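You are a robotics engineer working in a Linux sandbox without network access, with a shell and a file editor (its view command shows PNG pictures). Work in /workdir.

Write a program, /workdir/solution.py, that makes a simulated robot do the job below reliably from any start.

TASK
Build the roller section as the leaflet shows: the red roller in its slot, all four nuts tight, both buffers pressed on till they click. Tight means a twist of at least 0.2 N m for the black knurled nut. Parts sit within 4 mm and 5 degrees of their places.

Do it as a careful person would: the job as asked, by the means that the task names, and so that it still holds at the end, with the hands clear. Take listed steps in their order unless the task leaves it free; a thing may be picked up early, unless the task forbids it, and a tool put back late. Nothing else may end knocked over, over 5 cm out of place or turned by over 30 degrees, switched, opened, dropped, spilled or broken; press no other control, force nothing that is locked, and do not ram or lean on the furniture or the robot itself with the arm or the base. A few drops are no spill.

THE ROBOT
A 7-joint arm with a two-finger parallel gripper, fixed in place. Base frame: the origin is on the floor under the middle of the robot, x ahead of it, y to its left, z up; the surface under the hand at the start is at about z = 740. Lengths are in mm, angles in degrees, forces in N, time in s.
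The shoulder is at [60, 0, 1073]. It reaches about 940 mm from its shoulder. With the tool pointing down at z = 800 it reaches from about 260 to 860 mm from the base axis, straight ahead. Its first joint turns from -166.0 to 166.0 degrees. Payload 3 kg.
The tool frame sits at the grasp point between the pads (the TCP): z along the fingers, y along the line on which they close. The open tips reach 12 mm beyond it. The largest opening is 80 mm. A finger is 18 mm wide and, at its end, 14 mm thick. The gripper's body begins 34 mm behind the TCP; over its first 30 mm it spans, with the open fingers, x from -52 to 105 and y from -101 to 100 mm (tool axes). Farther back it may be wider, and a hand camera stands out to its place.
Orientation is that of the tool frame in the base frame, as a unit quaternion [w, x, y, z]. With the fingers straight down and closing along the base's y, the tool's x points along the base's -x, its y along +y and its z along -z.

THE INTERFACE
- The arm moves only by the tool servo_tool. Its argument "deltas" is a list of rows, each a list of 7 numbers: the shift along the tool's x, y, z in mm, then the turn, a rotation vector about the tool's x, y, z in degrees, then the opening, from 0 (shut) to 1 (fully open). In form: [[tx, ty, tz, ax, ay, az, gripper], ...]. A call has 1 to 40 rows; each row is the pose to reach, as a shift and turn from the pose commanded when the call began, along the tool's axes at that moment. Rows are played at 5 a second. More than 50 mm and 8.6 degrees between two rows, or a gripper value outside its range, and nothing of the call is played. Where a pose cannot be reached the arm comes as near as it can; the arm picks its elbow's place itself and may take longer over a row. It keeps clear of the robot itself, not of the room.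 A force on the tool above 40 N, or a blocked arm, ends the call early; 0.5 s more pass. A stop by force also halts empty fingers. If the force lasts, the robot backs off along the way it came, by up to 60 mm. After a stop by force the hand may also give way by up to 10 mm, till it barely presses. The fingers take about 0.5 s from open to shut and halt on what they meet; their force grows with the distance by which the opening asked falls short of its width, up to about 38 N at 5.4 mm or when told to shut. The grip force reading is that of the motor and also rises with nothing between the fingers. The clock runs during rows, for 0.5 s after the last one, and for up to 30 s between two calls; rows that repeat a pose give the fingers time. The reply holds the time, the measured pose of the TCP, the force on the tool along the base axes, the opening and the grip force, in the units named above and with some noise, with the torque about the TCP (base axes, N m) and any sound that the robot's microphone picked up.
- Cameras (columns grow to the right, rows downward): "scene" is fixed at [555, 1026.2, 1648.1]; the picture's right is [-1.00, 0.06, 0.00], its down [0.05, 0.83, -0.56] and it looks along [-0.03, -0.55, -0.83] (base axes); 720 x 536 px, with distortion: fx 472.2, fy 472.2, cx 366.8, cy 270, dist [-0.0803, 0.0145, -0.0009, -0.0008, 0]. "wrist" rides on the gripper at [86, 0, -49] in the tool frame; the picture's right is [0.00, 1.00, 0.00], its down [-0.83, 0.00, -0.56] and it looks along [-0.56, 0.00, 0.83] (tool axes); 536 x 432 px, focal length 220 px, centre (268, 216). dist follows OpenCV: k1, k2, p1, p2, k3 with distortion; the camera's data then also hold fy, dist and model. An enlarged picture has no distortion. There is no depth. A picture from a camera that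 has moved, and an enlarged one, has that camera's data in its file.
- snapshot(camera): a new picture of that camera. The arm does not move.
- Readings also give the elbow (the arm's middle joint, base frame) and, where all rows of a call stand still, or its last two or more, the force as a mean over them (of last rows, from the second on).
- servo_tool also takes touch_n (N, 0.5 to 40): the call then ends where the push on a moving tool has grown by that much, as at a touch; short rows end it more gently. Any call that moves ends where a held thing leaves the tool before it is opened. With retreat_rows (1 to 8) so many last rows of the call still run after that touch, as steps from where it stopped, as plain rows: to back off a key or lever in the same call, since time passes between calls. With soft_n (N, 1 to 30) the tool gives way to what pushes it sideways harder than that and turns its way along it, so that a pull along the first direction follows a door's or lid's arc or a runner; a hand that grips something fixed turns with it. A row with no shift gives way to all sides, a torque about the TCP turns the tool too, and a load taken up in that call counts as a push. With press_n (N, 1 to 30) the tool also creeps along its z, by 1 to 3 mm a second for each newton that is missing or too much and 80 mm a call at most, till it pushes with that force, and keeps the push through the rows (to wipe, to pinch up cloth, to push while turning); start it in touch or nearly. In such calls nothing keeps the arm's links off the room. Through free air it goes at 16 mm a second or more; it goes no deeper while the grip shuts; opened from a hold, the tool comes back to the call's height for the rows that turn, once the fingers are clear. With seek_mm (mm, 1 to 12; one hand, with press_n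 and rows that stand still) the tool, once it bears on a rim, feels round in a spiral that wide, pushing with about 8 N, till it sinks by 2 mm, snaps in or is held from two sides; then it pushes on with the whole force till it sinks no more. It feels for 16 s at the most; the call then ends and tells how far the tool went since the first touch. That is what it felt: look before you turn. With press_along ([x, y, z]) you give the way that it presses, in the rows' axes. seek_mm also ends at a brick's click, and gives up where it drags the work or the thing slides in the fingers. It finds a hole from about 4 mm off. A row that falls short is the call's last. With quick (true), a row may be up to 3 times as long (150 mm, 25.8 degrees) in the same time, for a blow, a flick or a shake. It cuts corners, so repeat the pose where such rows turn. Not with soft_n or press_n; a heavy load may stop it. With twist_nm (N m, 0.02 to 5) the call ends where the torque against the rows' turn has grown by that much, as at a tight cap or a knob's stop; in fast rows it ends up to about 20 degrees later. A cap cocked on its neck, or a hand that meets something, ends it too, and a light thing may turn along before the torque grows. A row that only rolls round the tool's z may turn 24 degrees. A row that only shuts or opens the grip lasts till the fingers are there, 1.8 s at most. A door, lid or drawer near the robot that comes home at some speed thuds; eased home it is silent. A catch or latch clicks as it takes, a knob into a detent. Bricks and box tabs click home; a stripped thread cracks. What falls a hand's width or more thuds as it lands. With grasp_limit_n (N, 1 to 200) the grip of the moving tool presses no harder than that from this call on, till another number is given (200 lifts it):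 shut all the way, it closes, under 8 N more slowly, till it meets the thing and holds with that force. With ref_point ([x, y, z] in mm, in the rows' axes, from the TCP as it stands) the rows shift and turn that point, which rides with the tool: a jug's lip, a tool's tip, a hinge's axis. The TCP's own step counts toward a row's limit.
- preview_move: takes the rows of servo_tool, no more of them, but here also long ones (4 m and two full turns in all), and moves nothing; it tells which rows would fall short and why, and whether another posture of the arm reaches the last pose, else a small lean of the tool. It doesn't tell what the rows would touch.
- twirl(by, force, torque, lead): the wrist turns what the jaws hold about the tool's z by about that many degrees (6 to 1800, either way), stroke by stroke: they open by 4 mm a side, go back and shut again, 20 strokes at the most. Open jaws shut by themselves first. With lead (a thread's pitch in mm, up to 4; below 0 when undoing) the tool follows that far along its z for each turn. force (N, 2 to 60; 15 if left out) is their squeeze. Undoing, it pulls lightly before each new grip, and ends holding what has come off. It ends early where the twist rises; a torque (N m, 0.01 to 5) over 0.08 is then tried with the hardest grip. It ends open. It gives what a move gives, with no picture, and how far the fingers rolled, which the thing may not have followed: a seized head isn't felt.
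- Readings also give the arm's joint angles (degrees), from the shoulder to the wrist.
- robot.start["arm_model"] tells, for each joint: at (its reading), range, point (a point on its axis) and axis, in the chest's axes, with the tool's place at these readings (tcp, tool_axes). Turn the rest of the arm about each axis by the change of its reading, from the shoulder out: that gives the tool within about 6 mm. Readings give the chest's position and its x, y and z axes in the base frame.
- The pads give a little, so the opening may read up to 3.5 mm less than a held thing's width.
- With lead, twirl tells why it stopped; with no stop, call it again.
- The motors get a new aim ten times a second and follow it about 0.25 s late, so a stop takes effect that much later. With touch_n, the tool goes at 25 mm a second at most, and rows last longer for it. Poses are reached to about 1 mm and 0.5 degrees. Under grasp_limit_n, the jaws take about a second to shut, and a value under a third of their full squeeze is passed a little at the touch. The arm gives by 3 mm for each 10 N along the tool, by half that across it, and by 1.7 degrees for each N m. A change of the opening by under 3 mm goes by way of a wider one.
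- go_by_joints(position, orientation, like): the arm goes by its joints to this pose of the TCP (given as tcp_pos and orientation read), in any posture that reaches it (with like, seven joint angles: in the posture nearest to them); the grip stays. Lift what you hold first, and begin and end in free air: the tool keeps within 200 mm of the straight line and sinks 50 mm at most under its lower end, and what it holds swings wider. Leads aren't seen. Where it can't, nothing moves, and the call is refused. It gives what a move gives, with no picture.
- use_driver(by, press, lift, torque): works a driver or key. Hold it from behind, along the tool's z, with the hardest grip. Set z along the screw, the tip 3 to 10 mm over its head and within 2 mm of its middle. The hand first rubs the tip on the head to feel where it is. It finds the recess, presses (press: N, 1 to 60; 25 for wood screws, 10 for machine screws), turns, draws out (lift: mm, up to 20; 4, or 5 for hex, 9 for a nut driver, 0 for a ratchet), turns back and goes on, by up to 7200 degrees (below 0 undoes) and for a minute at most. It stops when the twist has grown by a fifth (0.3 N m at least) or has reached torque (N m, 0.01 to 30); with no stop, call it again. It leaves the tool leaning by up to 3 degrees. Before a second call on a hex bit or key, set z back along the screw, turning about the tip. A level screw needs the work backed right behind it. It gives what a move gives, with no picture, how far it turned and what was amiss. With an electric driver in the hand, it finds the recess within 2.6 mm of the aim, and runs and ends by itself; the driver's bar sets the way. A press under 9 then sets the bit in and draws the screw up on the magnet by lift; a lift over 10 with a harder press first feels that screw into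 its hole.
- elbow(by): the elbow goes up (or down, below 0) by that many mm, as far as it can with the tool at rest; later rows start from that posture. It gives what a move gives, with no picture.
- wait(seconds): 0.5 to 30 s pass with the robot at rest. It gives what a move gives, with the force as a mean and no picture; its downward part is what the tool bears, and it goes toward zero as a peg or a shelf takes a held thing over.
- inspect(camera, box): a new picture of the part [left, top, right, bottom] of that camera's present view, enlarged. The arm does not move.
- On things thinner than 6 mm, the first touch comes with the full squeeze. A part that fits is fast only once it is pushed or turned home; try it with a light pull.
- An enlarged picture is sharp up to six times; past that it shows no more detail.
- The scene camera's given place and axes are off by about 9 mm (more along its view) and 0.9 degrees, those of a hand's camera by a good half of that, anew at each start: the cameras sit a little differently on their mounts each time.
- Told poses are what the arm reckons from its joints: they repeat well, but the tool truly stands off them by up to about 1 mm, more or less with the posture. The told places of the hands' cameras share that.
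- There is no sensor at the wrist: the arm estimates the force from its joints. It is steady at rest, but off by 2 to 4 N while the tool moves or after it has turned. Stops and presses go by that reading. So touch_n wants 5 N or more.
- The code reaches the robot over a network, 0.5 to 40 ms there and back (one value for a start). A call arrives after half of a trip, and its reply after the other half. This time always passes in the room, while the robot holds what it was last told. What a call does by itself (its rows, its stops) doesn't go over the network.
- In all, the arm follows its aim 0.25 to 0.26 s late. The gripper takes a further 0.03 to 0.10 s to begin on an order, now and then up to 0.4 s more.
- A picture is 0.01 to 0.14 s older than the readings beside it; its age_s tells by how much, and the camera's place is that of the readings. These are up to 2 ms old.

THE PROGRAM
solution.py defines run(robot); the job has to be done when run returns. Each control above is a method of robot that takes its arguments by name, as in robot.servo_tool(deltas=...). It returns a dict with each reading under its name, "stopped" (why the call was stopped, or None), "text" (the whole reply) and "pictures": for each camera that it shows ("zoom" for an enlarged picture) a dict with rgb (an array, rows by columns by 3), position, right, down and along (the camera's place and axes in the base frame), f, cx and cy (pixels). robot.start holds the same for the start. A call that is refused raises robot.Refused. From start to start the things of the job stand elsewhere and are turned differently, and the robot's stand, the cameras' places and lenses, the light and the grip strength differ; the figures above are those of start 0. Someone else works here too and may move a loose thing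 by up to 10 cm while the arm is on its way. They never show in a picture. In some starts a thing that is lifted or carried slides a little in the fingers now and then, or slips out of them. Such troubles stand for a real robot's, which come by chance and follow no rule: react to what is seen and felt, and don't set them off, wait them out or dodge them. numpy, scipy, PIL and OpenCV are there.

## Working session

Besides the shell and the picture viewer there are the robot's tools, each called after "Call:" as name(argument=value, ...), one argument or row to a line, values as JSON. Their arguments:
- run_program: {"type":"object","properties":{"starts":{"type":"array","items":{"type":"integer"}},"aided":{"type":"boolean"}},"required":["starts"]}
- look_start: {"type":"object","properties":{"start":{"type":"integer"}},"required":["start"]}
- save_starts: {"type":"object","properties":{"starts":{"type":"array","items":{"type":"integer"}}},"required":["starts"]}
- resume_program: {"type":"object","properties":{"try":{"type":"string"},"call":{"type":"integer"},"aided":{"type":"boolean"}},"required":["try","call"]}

Start 0 reads:
clock: 0.0
tcp_pos: [447.0, 225.6, 1038.1]
orientation: [0.0, 0.0, 1.0, 0.0]
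force: [0.0, 0.0, 0.0]
moment: [0.0, 0.0, 0.0]
gripper_width: 80.0
gripper_force: 0.0
joint angles: [30.2, -14.9, 0.0, 140.2, 0.0, 54.7, 30.3]
elbow: [58.9, -1.0, 1400.2]
chest position: [-0.0, -0.3, 1073.0]
chest axes: [[1.0, -0.0002, 0.0], [0.0002, 1.0, 0.0], [0.0, 0.0, 1.0]]
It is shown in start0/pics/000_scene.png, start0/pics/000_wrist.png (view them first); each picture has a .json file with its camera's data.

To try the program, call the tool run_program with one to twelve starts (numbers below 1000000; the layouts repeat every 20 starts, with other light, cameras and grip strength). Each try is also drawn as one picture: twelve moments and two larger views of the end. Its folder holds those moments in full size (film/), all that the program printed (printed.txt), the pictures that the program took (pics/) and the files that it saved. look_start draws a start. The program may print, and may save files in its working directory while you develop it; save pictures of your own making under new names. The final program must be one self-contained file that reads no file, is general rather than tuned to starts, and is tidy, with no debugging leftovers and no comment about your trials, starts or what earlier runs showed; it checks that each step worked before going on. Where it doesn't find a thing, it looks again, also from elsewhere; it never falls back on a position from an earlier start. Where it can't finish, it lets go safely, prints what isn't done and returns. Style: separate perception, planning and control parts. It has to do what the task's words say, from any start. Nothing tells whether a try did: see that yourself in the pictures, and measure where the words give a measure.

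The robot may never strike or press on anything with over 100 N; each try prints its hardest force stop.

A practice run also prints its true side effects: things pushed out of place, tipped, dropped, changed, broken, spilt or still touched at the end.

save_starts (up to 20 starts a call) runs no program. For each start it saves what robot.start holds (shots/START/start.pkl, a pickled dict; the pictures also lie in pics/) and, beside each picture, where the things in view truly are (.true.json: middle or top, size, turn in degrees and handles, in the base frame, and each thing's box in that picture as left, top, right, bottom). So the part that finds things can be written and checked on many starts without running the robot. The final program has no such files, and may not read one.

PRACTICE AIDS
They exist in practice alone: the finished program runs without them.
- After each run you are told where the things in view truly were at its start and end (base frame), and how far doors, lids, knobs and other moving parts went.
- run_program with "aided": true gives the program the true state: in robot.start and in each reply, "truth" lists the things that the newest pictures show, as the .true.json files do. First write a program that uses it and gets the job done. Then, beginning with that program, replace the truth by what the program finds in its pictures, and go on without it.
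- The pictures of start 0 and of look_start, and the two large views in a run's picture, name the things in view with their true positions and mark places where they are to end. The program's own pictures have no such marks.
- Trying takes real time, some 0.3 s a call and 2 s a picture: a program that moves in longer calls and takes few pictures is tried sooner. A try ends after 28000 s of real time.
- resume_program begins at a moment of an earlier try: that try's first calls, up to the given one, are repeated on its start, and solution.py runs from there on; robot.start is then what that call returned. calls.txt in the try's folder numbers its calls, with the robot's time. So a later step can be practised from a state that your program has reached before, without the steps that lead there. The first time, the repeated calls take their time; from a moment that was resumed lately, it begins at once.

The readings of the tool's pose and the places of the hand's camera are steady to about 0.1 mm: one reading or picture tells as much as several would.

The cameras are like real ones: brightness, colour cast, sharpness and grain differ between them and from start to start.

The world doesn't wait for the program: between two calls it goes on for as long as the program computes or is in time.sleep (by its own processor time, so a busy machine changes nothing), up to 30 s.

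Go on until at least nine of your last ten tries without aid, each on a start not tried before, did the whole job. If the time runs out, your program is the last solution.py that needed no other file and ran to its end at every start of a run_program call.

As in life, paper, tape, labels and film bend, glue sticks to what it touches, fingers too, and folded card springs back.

```bash
cd /workdir; ls -laR . | head -50; cat start0/pics/*.json; nproc; free -g
```

```text
.:
total 16
drwxr-xr-x  4 agent agent 4096 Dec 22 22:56 .
drwxr-xr-x 22 root  root  4096 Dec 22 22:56 ..
drwxr-xr-x  2 agent agent 4096 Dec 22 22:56 pics
drwxr-xr-x  3 agent agent 4096 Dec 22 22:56 start0

./pics:
total 8
drwxr-xr-x 2 agent agent 4096 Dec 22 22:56 .
drwxr-xr-x 4 agent agent 4096 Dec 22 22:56 ..

./start0:
total 12
drwxr-xr-x 3 agent agent 4096 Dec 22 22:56 .
drwxr-xr-x 4 agent agent 4096 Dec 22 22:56 ..
drwxr-xr-x 2 agent agent 4096 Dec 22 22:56 pics

./start0/pics:
total 900
drwxr-xr-x 2 agent agent   4096 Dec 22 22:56 .
drwxr-xr-x 3 agent agent   4096 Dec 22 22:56 ..
-rw-r--r-- 1 agent agent    277 Jan  1  1970 000_scene.json
-rw-r--r-- 1 agent agent 571555 Jan  1  1970 000_scene.png
-rw-r--r-- 1 agent agent    191 Jan  1  1970 000_wrist.json
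-rw-r--r-- 1 agent agent 330871 Jan  1  1970 000_wrist.png
{"position": [555.0, 1026.2, 1648.1], "right": [-0.9983, 0.0574, 0.0], "down": [0.0478, 0.8304, -0.5551], "along": [-0.0319, -0.5542, -0.8318], "f": 472.2, "cx": 366.8, "cy": 270.0, "fy": 472.2, "dist": [-0.0803, 0.0145, -0.0009, -0.0008, 0], "model": "radial", "age_s": 0.073}{"position": [359.4, 224.4, 1087.4], "right": [0.001, 1.0, -0.0014], "down": [0.8265, -0.0001, 0.563], "along": [0.563, -0.0018, -0.8265], "f": 219.9, "cx": 268.0, "cy": 216.0, "age_s": 0.04}2
               total        used        free      shared  buff/cache   available
Mem:               3           0           3           0           0           3
Swap:              0           0           0
```

View /workdir/start0/pics/000_scene.png

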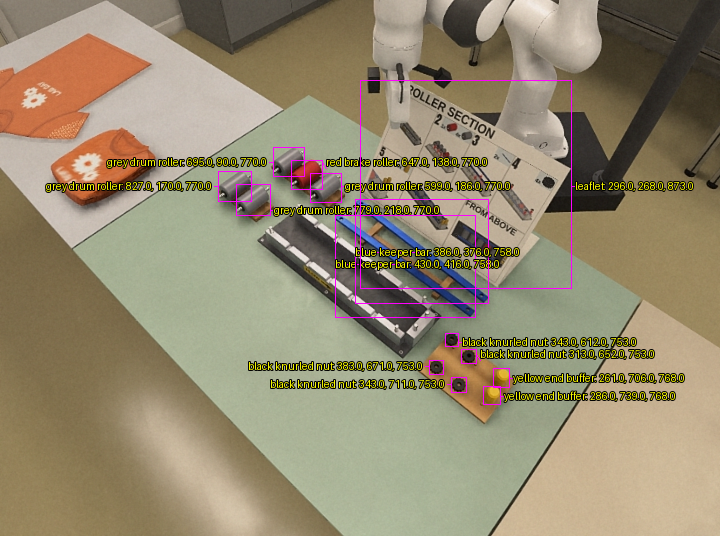

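View /workdir/start0/pics/000_wrist.png

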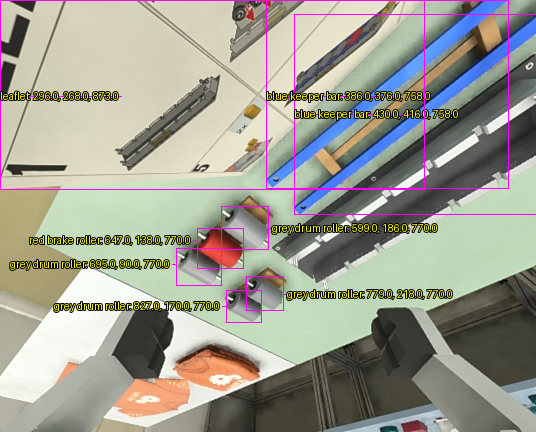

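Call:
save_starts(
  starts=[0,1,2,3,4,5,6,7,8,9,10,11,12,13,14,15,16,17,18,19],
)

```text
shots/0: start.pkl, pics/000_scene.true.json, pics/000_wrist.true.json
shots/1: start.pkl, pics/000_scene.true.json, pics/000_wrist.true.json
shots/2: start.pkl, pics/000_scene.true.json, pics/000_wrist.true.json
shots/3: start.pkl, pics/000_scene.true.json, pics/000_wrist.true.json
shots/4: start.pkl, pics/000_scene.true.json, pics/000_wrist.true.json
shots/5: start.pkl, pics/000_scene.true.json, pics/000_wrist.true.json
shots/6: start.pkl, pics/000_scene.true.json, pics/000_wrist.true.json
shots/7: start.pkl, pics/000_scene.true.json, pics/000_wrist.true.json
shots/8: start.pkl, pics/000_scene.true.json, pics/000_wrist.true.json
shots/9: start.pkl, pics/000_scene.true.json, pics/000_wrist.true.json
shots/10: start.pkl, pics/000_scene.true.json, pics/000_wrist.true.json
shots/11: start.pkl, pics/000_scene.true.json, pics/000_wrist.true.json
shots/12: start.pkl, pics/000_scene.true.json, pics/000_wrist.true.json
shots/13: start.pkl, pics/000_scene.true.json, pics/000_wrist.true.json
shots/14: start.pkl, pics/000_scene.true.json, pics/000_wrist.true.json
shots/15: start.pkl, pics/000_scene.true.json, pics/000_wrist.true.json
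shots/16: start.pkl, pics/000_scene.true.json, pics/000_wrist.true.json
shots/17: start.pkl, pics/000_scene.true.json, pics/000_wrist.true.json
shots/18: start.pkl, pics/000_scene.true.json, pics/000_wrist.true.json
shots/19: start.pkl, pics/000_scene.true.json, pics/000_wrist.true.json
```

```bash
cd /workdir; ls -R shots | head -30; cat shots/0/pics/*scene*.true.json; python3 -c "
import pickle
d=pickle.load(open('shots/0/start.pkl','rb'))
for k,v in d.items():
    if k!='pictures': print(k,':',v)
for k,v in d['pictures'].items(): print(k,{a:(b if a!='rgb' else b.shape) for a,b in v.items()})
"; python3 -V; pip list 2>/dev/null
```

```text
shots:
0
1
10
11
12
13
14
15
16
17
18
19
2
3
4
5
6
7
8
9

shots/0:
pics
start.pkl

shots/0/pics:
000_scene.json
000_scene.png
000_scene.true.json
{"time_s": 0.0, "things": [{"name": "grey drum roller", "centre": [695.0, 90.0, 770.0], "size": [48.0, 104.0, 48.0], "yaw": 135.0, "tilt": 0, "foot_top_z": [746.0, 794.0], "box": [273, 147, 304, 176]}, {"name": "grey drum roller", "centre": [599.0, 186.0, 770.0], "size": [48.0, 104.0, 48.0], "yaw": 135.0, "tilt": 0, "foot_top_z": [746.0, 794.0], "box": [310, 173, 341, 202]}, {"name": "grey drum roller", "centre": [827.0, 170.0, 770.0], "size": [48.0, 104.0, 48.0], "yaw": 135.0, "tilt": 0, "foot_top_z": [746.0, 794.0], "box": [218, 171, 251, 201]}, {"name": "red brake roller", "centre": [647.0, 138.0, 770.0], "size": [48.0, 104.0, 48.0], "yaw": 135.0, "tilt": 0, "foot_top_z": [746.0, 794.0], "box": [291, 160, 322, 189]}, {"name": "grey drum roller", "centre": [779.0, 218.0, 770.0], "size": [48.0, 104.0, 48.0], "yaw": 135.0, "tilt": 0, "foot_top_z": [746.0, 794.0], "box": [236, 184, 270, 215]}, {"name": "blue keeper bar", "centre": [430.0, 416.0, 758.0], "size": [400.0, 16.0, 8.0], "yaw": 135.0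, "tilt": 0, "foot_top_z": [754.0, 762.0], "box": [335, 215, 475, 317]}, {"name": "blue keeper bar", "centre": [386.0, 376.0, 758.0], "size": [400.0, 16.0, 8.0], "yaw": 132.0, "tilt": 0, "foot_top_z": [754.0, 762.0], "box": [355, 199, 488, 303]}, {"name": "black knurled nut", "centre": [383.0, 671.0, 753.0], "size": [26.0, 26.0, 11.0], "yaw": 135.0, "tilt": 0, "foot_top_z": [748.0, 759.0], "box": [429, 360, 443, 374]}, {"name": "black knurled nut", "centre": [343.0, 711.0, 753.0], "size": [26.0, 26.0, 11.0], "yaw": 135.0, "tilt": 0, "foot_top_z": [748.0, 759.0], "box": [451, 377, 466, 392]}, {"name": "yellow end buffer", "centre": [286.0, 739.0, 768.0], "size": [24.0, 24.0, 40.0], "yaw": 131.0, "tilt": 0, "foot_top_z": [748.0, 788.0], "box": [483, 386, 500, 404]}, {"name": "black knurled nut", "centre": [343.0, 612.0, 753.0], "size": [26.0, 26.0, 11.0], "yaw": 138.0, "tilt": 0, "foot_top_z": [748.0, 759.0], "box": [445, 333, 458, 346]}, {"name": "black knurled nut", "centre": [313.0, 652.0, 753.0], "size": [26.0, 26.0, 11.0], "yaw": 143.0, "tilt": 0, "foot_top_z": [748.0, 759.0], "box": [461, 349, 476, 363]}, {"name": "yellow end buffer", "centre": [261.0, 706.0, 768.0], "size": [24.0, 24.0, 40.0], "yaw": 130.0, "tilt": 0, "foot_top_z": [748.0, 788.0], "box": [493, 368, 509, 387]}, {"name": "leaflet", "centre": [296.0, 268.0, 873.0], "size": [420.0, 193.0, 265.0], "yaw": 135.0, "tilt": 0, "foot_top_z": [740.0, 1005.0], "box": [360, 80, 571, 288]}]}stopped : None
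text : clock: 0.0
tcp_pos: [447.0, 225.6, 1038.1]
orientation: [0.0, 0.0, 1.0, 0.0]
force: [0.0, 0.0, 0.0]
moment: [0.0, 0.0, 0.0]
gripper_width: 80.0
gripper_force: 0.0
joint angles: [30.2, -14.9, 0.0, 140.2, 0.0, 54.7, 30.3]
elbow: [58.9, -1.0, 1400.2]
chest position: [-0.0, -0.3, 1073.0]
chest axes: [[1.0, -0.0002, 0.0], [0.0002, 1.0, 0.0], [0.0, 0.0, 1.0]]
clock : 0.0
tcp_pos : [447.0, 225.6, 1038.1]
orientation : [0.0, 0.0, 1.0, 0.0]
force : [0.0, 0.0, 0.0]
moment : [0.0, 0.0, 0.0]
gripper_width : 80.0
gripper_force : 0.0
joint angles : [30.2, -14.9, 0.0, 140.2, 0.0, 54.7, 30.3]
elbow : [58.9, -1.0, 1400.2]
chest position : [-0.0, -0.3, 1073.0]
chest axes : [[1.0, -0.0002, 0.0], [0.0002, 1.0, 0.0], [0.0, 0.0, 1.0]]
arm_model : {'at': [30.21, -14.86, 0.04, 140.15, 0.01, 54.7, 30.26], 'range': [[-164.0, 164.0], [-99.0, 99.0], [-164.0, 164.0], [6.0, 174.0], [-164.0, 164.0], [-33.0, 179.0], [-209.0, 119.0]], 'point': [[60.0, 0.0, 0.0], [60.0, 0.0, 0.0], [-10.0, -40.8, 305.4], [58.8, -0.6, 326.6], [370.8, 181.3, 172.1], [370.8, 181.3, 172.1], [446.8, 225.6, 65.1]], 'axis': [[0.0, 0.0, 1.0], [-0.5031, 0.8642, 0.0], [-0.2216, -0.129, 0.9666], [-0.5037, 0.8639, -0.0002], [0.7051, 0.4111, -0.5778], [-0.5036, 0.8639, 0.0], [0.0001, 0.0001, -1.0]], 'slides': [False, False, False, False, False, False, False], 'tcp': [446.8, 225.6, -34.9], 'tool_axes': [[-1.0, 0.0003, -0.0001], [0.0003, 1.0, 0.0001], [0.0001, 0.0001, -1.0]]}
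scene {'position': array([ 555. , 1026.2, 1648.1]), 'right': array([-0.9983,  0.0574,  0.    ]), 'down': array([ 0.0478,  0.8304, -0.5551]), 'along': array([-0.0319, -0.5542, -0.8318]), 'f': 472.2, 'cx': 366.8, 'cy': 270.0, 'fy': 472.2, 'dist': array([-0.0803,  0.0145, -0.0009, -0.0008,  0.    ]), 'model': 'radial', 'age_s': 0.073, 'rgb': (536, 720, 3)}
wrist {'position': array([ 359.4,  224.4, 1087.4]), 'right': array([ 0.001 ,  1.    , -0.0014]), 'down': array([ 8.265e-01, -1.000e-04,  5.630e-01]), 'along': array([ 0.563 , -0.0018, -0.8265]), 'f': 219.9, 'cx': 268.0, 'cy': 216.0, 'age_s': 0.04, 'rgb': (432, 536, 3)}
Python 3.13.15
```

```bash
cd /workdir; python3 -c "
import pickle,cv2,numpy as np,json,scipy
print(cv2.__version__,np.__version__,scipy.__version__)
ims=[]
for s in range(20):
    d=pickle.load(open(f'shots/{s}/start.pkl','rb'))
    im=d['pictures']['scene']['rgb']
    print(s,im.shape,d['pictures']['wrist']['rgb'].shape,d['tcp_pos'],d['orientation'],d['chest position'],d['pictures']['scene']['position'],d['pictures']['scene']['f'],d['pictures']['wrist']['f'])
    im=cv2.resize(im,(720,536)); cv2.putText(im,str(s),(10,30),0,1,(255,0,0),2)
    ims.append(im)
for k in range(0,20,6):
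    g=ims[k:k+6]
    while len(g)<6: g.append(np.zeros_like(ims[0]))
    cv2.imwrite(f'pics/m{k}.png',np.vstack([np.hstack(g[:3]),np.hstack(g[3:])])[...,::-1])
for s in range(20):
    t=json.load(open(f'shots/{s}/pics/000_scene.true.json'))
    print(s)
    for th in t['things']: print('   ',th['name'],th['centre'],th['size'],th['yaw'],th['tilt'])
" > /tmp/o.txt; head -22 /tmp/o.txt; sed -n 22,110p /tmp/o.txt; python3 -c "import numba" ; python3 -c "import matplotlib"; which gcc
```

```text
4.12.0 2.3.5 1.16.1
0 (536, 720, 3) (432, 536, 3) [447.0, 225.6, 1038.1] [0.0, 0.0, 1.0, 0.0] [-0.0, -0.3, 1073.0] [ 555.  1026.2 1648.1] 472.2 219.9
1 (536, 720, 3) (432, 536, 3) [521.1, -75.4, 1055.8] [0.0, -0.001, 1.0, 0.0] [-0.1, 0.0, 1073.0] [1247.7  574.4 1900.8] 653.6 219.9
2 (536, 720, 3) (432, 536, 3) [466.3, 77.2, 1085.7] [0.0, 0.0, 1.0, 0.0] [-0.1, 0.1, 1073.0] [1332.9  371.8 1952.2] 674.1 219.9
3 (536, 720, 3) (432, 536, 3) [230.3, 444.0, 1063.7] [0.0, 0.0, 1.0, -0.001] [-0.1, 0.1, 1072.9] [ 448.1 1073.8 1601.5] 476.4 219.9
4 (536, 720, 3) (432, 536, 3) [391.4, 123.8, 1043.6] [0.0, 0.001, 1.0, 0.0] [0.1, 0.1, 1072.9] [1306.2  281.1 1466.7] 587.3 219.9
5 (536, 720, 3) (432, 536, 3) [33.3, 371.9, 1023.4] [0.001, 0.0, 1.0, 0.001] [-0.0, 0.0, 1072.9] [ 258.4 1051.1 1603.4] 505.2 219.9
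6 (536, 720, 3) (432, 536, 3) [431.5, 61.0, 1046.2] [0.0, 0.0, 1.0, 0.0] [0.1, -0.0, 1073.3] [ 404.9 1224.9 1455.3] 573.8 219.9
7 (536, 720, 3) (432, 536, 3) [416.4, -249.5, 1006.5] [0.0, -0.001, 1.0, 0.0] [0.1, -0.1, 1072.9] [1168.9 -679.3 1979. ] 674.1 219.9
8 (536, 720, 3) (432, 536, 3) [333.6, 449.4, 1105.2] [0.0, -0.001, 1.0, 0.0] [-0.2, -0.0, 1073.0] [1237.8  322.7 1529. ] 548.2 219.9
9 (536, 720, 3) (432, 536, 3) [456.9, 242.4, 1010.5] [0.001, -0.002, 1.0, 0.0] [-0.1, 0.1, 1073.0] [1339.5  308.3 1407.7] 578.9 219.9
10 (536, 720, 3) (432, 536, 3) [226.8, 320.4, 1043.7] [0.0, 0.001, 1.0, 0.0] [-0.0, -0.0, 1072.9] [ 580.2 1179.7 1490.6] 571.1 219.9
11 (536, 720, 3) (432, 536, 3) [93.2, 429.0, 1065.3] [-0.001, 0.001, 1.0, 0.002] [0.0, -0.1, 1072.9] [ 157.6 1441.2 1636.6] 674.1 219.9
12 (536, 720, 3) (432, 536, 3) [457.0, -26.7, 1056.0] [0.001, 0.0, 1.0, 0.0] [-0.0, -0.0, 1072.8] [ 423.2 1090.1 1588.7] 497.8 219.9
13 (536, 720, 3) (432, 536, 3) [385.3, 91.2, 1079.7] [0.0, 0.0, 1.0, 0.0] [0.1, -0.1, 1073.0] [1340.4  390.1 1417.8] 552.4 219.9
14 (536, 720, 3) (432, 536, 3) [422.0, 56.8, 1025.2] [-0.001, -0.001, 1.0, 0.0] [-0.1, 0.1, 1073.0] [1052.4 -518.4 1668. ] 549.8 219.9
15 (536, 720, 3) (432, 536, 3) [239.5, 314.4, 1018.7] [0.0, 0.0, 1.0, 0.0] [0.0, 0.1, 1072.9] [1344.5  274.7 1397.9] 592.8 219.9
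16 (536, 720, 3) (432, 536, 3) [478.7, 80.5, 1088.2] [0.001, 0.0, 1.0, 0.0] [-0.1, 0.1, 1073.0] [ 358.3 1552.4 1553.9] 674.1 219.9
17 (536, 720, 3) (432, 536, 3) [97.0, 537.8, 1062.5] [-0.001, -0.001, 1.0, 0.002] [-0.1, -0.0, 1072.8] [ 354.1 1087.4 1593.2] 461.7 219.9
18 (536, 720, 3) (432, 536, 3) [399.7, 383.4, 1028.0] [0.001, 0.0, 1.0, 0.0] [0.0, -0.2, 1073.0] [ 455.9 1005.7 1662.3] 447.1 219.9
19 (536, 720, 3) (432, 536, 3) [446.7, 334.4, 1094.1] [0.0, -0.001, 1.0, 0.0] [0.0, -0.1, 1072.9] [1517.7   39.5 1669.7] 674.1 219.9
0
0
    grey drum roller [695.0, 90.0, 770.0] [48.0, 104.0, 48.0] 135.0 0
    grey drum roller [599.0, 186.0, 770.0] [48.0, 104.0, 48.0] 135.0 0
    grey drum roller [827.0, 170.0, 770.0] [48.0, 104.0, 48.0] 135.0 0
    red brake roller [647.0, 138.0, 770.0] [48.0, 104.0, 48.0] 135.0 0
    grey drum roller [779.0, 218.0, 770.0] [48.0, 104.0, 48.0] 135.0 0
    blue keeper bar [430.0, 416.0, 758.0] [400.0, 16.0, 8.0] 135.0 0
    blue keeper bar [386.0, 376.0, 758.0] [400.0, 16.0, 8.0] 132.0 0
    black knurled nut [383.0, 671.0, 753.0] [26.0, 26.0, 11.0] 135.0 0
    black knurled nut [343.0, 711.0, 753.0] [26.0, 26.0, 11.0] 135.0 0
    yellow end buffer [286.0, 739.0, 768.0] [24.0, 24.0, 40.0] 131.0 0
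    black knurled nut [343.0, 612.0, 753.0] [26.0, 26.0, 11.0] 138.0 0
    black knurled nut [313.0, 652.0, 753.0] [26.0, 26.0, 11.0] 143.0 0
    yellow end buffer [261.0, 706.0, 768.0] [24.0, 24.0, 40.0] 130.0 0
    leaflet [296.0, 268.0, 873.0] [420.0, 193.0, 265.0] 135.0 0
1
    grey drum roller [555.0, -428.0, 770.0] [48.0, 104.0, 48.0] 90.0 0
    grey drum roller [555.0, -292.0, 770.0] [48.0, 104.0, 48.0] 90.0 0
    grey drum roller [705.0, -464.0, 770.0] [48.0, 104.0, 48.0] 90.0 0
    red brake roller [555.0, -360.0, 770.0] [48.0, 104.0, 48.0] 90.0 0
    grey drum roller [705.0, -396.0, 770.0] [48.0, 104.0, 48.0] 90.0 0
    blue keeper bar [591.0, 23.0, 758.0] [400.0, 16.0, 8.0] 87.0 0
    blue keeper bar [535.0, 29.0, 758.0] [400.0, 16.0, 8.0] 88.0 0
    black knurled nut [754.0, 217.0, 753.0] [26.0, 26.0, 11.0] 85.0 0
    black knurled nut [729.0, 274.0, 753.0] [26.0, 26.0, 11.0] 95.0 0
    yellow end buffer [758.0, 325.0, 768.0] [24.0, 24.0, 40.0] 81.0 0
    black knurled nut [702.0, 206.0, 753.0] [26.0, 26.0, 11.0] 91.0 0
    black knurled nut [685.0, 260.0, 753.0] [26.0, 26.0, 11.0] 90.0 0
    yellow end buffer [692.0, 330.0, 768.0] [24.0, 24.0, 40.0] 83.0 0
    leaflet [392.0, -70.0, 873.0] [420.0, 193.0, 265.0] 89.0 0
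2
    grey drum roller [695.0, 90.0, 770.0] [48.0, 104.0, 48.0] 135.0 0
    grey drum roller [599.0, 186.0, 770.0] [48.0, 104.0, 48.0] 135.0 0
    grey drum roller [827.0, 170.0, 770.0] [48.0, 104.0, 48.0] 135.0 0
    red brake roller [647.0, 138.0, 770.0] [48.0, 104.0, 48.0] 135.0 0
    grey drum roller [779.0, 218.0, 770.0] [48.0, 104.0, 48.0] 135.0 0
    blue keeper bar [427.0, 415.0, 758.0] [400.0, 16.0, 8.0] 130.0 0
    blue keeper bar [393.0, 379.0, 758.0] [400.0, 16.0, 8.0] 135.0 0
    black knurled nut [381.0, 650.0, 753.0] [26.0, 26.0, 11.0] 132.0 0
    black knurled nut [355.0, 690.0, 753.0] [26.0, 26.0, 11.0] 141.0 0
    yellow end buffer [304.0, 748.0, 768.0] [24.0, 24.0, 40.0] 134.0 0
    black knurled nut [340.0, 629.0, 753.0] [26.0, 26.0, 11.0] 135.0 0
    black knurled nut [301.0, 668.0, 753.0] [26.0, 26.0, 11.0] 135.0 0
    yellow end buffer [253.0, 695.0, 768.0] [24.0, 24.0, 40.0] 133.0 0
    leaflet [333.0, 219.0, 873.0] [420.0, 193.0, 265.0] 133.0 0
3
    grey drum roller [695.0, 90.0, 770.0] [48.0, 104.0, 48.0] 135.0 0
    grey drum roller [599.0, 186.0, 770.0] [48.0, 104.0, 48.0] 135.0 0
    grey drum roller [827.0, 170.0, 770.0] [48.0, 104.0, 48.0] 135.0 0
    red brake roller [647.0, 138.0, 770.0] [48.0, 104.0, 48.0] 135.0 0
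    grey drum roller [779.0, 218.0, 770.0] [48.0, 104.0, 48.0] 135.0 0
    blue keeper bar [436.0, 429.0, 758.0] [400.0, 16.0, 8.0] 135.0 0
    blue keeper bar [387.0, 369.0, 758.0] [400.0, 16.0, 8.0] 135.0 0
    black knurled nut [383.0, 671.0, 753.0] [26.0, 26.0, 11.0] 135.0 0
    black knurled nut [359.0, 709.0, 753.0] [26.0, 26.0, 11.0] 135.0 0
    yellow end buffer [320.0, 747.0, 768.0] [24.0, 24.0, 40.0] 132.0 0
    black knurled nut [337.0, 612.0, 753.0] [26.0, 26.0, 11.0] 137.0 0
    black knurled nut [294.0, 684.0, 753.0] [26.0, 26.0, 11.0] 136.0 0
    yellow end buffer [273.0, 730.0, 768.0] [24.0, 24.0, 40.0] 131.0 0
    leaflet [297.0, 271.0, 873.0] [420.0, 193.0, 265.0] 134.0 0
4
    grey drum roller [695.0, 90.0, 770.0] [48.0, 104.0, 48.0] 135.0 0
    grey drum roller [599.0, 186.0, 770.0] [48.0, 104.0, 48.0] 135.0 0
    grey drum roller [827.0, 170.0, 770.0] [48.0, 104.0, 48.0] 135.0 0
    red brake roller [647.0, 138.0, 770.0] [48.0, 104.0, 48.0] 135.0 0
    grey drum roller [779.0, 218.0, 770.0] [48.0, 104.0, 48.0] 135.0 0
    blue keeper bar [417.0, 445.0, 758.0] [400.0, 16.0, 8.0] 132.0 0
    blue keeper bar [361.0, 390.0, 758.0] [400.0, 16.0, 8.0] 132.0 0
    black knurled nut [383.0, 671.0, 753.0] [26.0, 26.0, 11.0] 135.0 0
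    black knurled nut [341.0, 695.0, 753.0] [26.0, 26.0, 11.0] 124.0 0
    yellow end buffer [320.0, 748.0, 768.0] [24.0, 24.0, 40.0] 138.0 0
    black knurled nut [355.0, 623.0, 753.0] [26.0, 26.0, 11.0] 135.0 0
    black knurled nut [301.0, 668.0, 753.0] [26.0, 26.0, 11.0] 135.0 0
    yellow end buffer [272.0, 717.0, 768.0] [24.0, 24.0, 40.0] 136.0 0
    leaflet [340.0, 220.0, 873.0] [420.0, 193.0, 265.0] 135.0 0
5
    grey drum roller [695.0, 90.0, 770.0] [48.0, 104.0, 48.0] 135.0 0
    grey drum roller [599.0, 186.0, 770.0] [48.0, 104.0, 48.0] 135.0 0
    grey drum roller [827.0, 170.0, 770.0] [48.0, 104.0, 48.0] 135.0 0
    red brake roller [647.0, 138.0, 770.0] [48.0, 104.0, 48.0] 135.0 0
    grey drum roller [779.0, 218.0, 770.0] [48.0, 104.0, 48.0] 135.0 0
    blue keeper bar [436.0, 417.0, 758.0] [400.0, 16.0, 8.0] 138.0 0
    blue keeper bar [393.0, 373.0, 758.0] [400.0, 16.0, 8.0] 135.0 0
    black knurled nut [383.0, 671.0, 753.0] [26.0, 26.0, 11.0] 135.0 0
    black knurled nut [337.0, 727.0, 753.0] [26.0, 26.0, 11.0] 131.0 0
    yellow end buffer [289.0, 743.0, 768.0] [24.0, 24.0, 40.0] 131.0 0
    black knurled nut [340.0, 629.0, 753.0] [26.0, 26.0, 11.0] 135.0 0
    black knurled nut [301.0, 668.0, 753.0] [26.0, 26.0, 11.0] 135.0 0
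    yellow end buffer [274.0, 700.0, 768.0] [24.0, 24.0, 40.0] 139.0 0Traceback (most recent call last):
  File "<string>", line 1, in <module>
    import numba
ModuleNotFoundError: No module named 'numba'
Traceback (most recent call last):
  File "<string>", line 1, in <module>
    import matplotlib
ModuleNotFoundError: No module named 'matplotlib'
which: no gcc in (/usr/local/sbin:/usr/local/bin:/usr/sbin:/usr/bin:/sbin:/bin)
```

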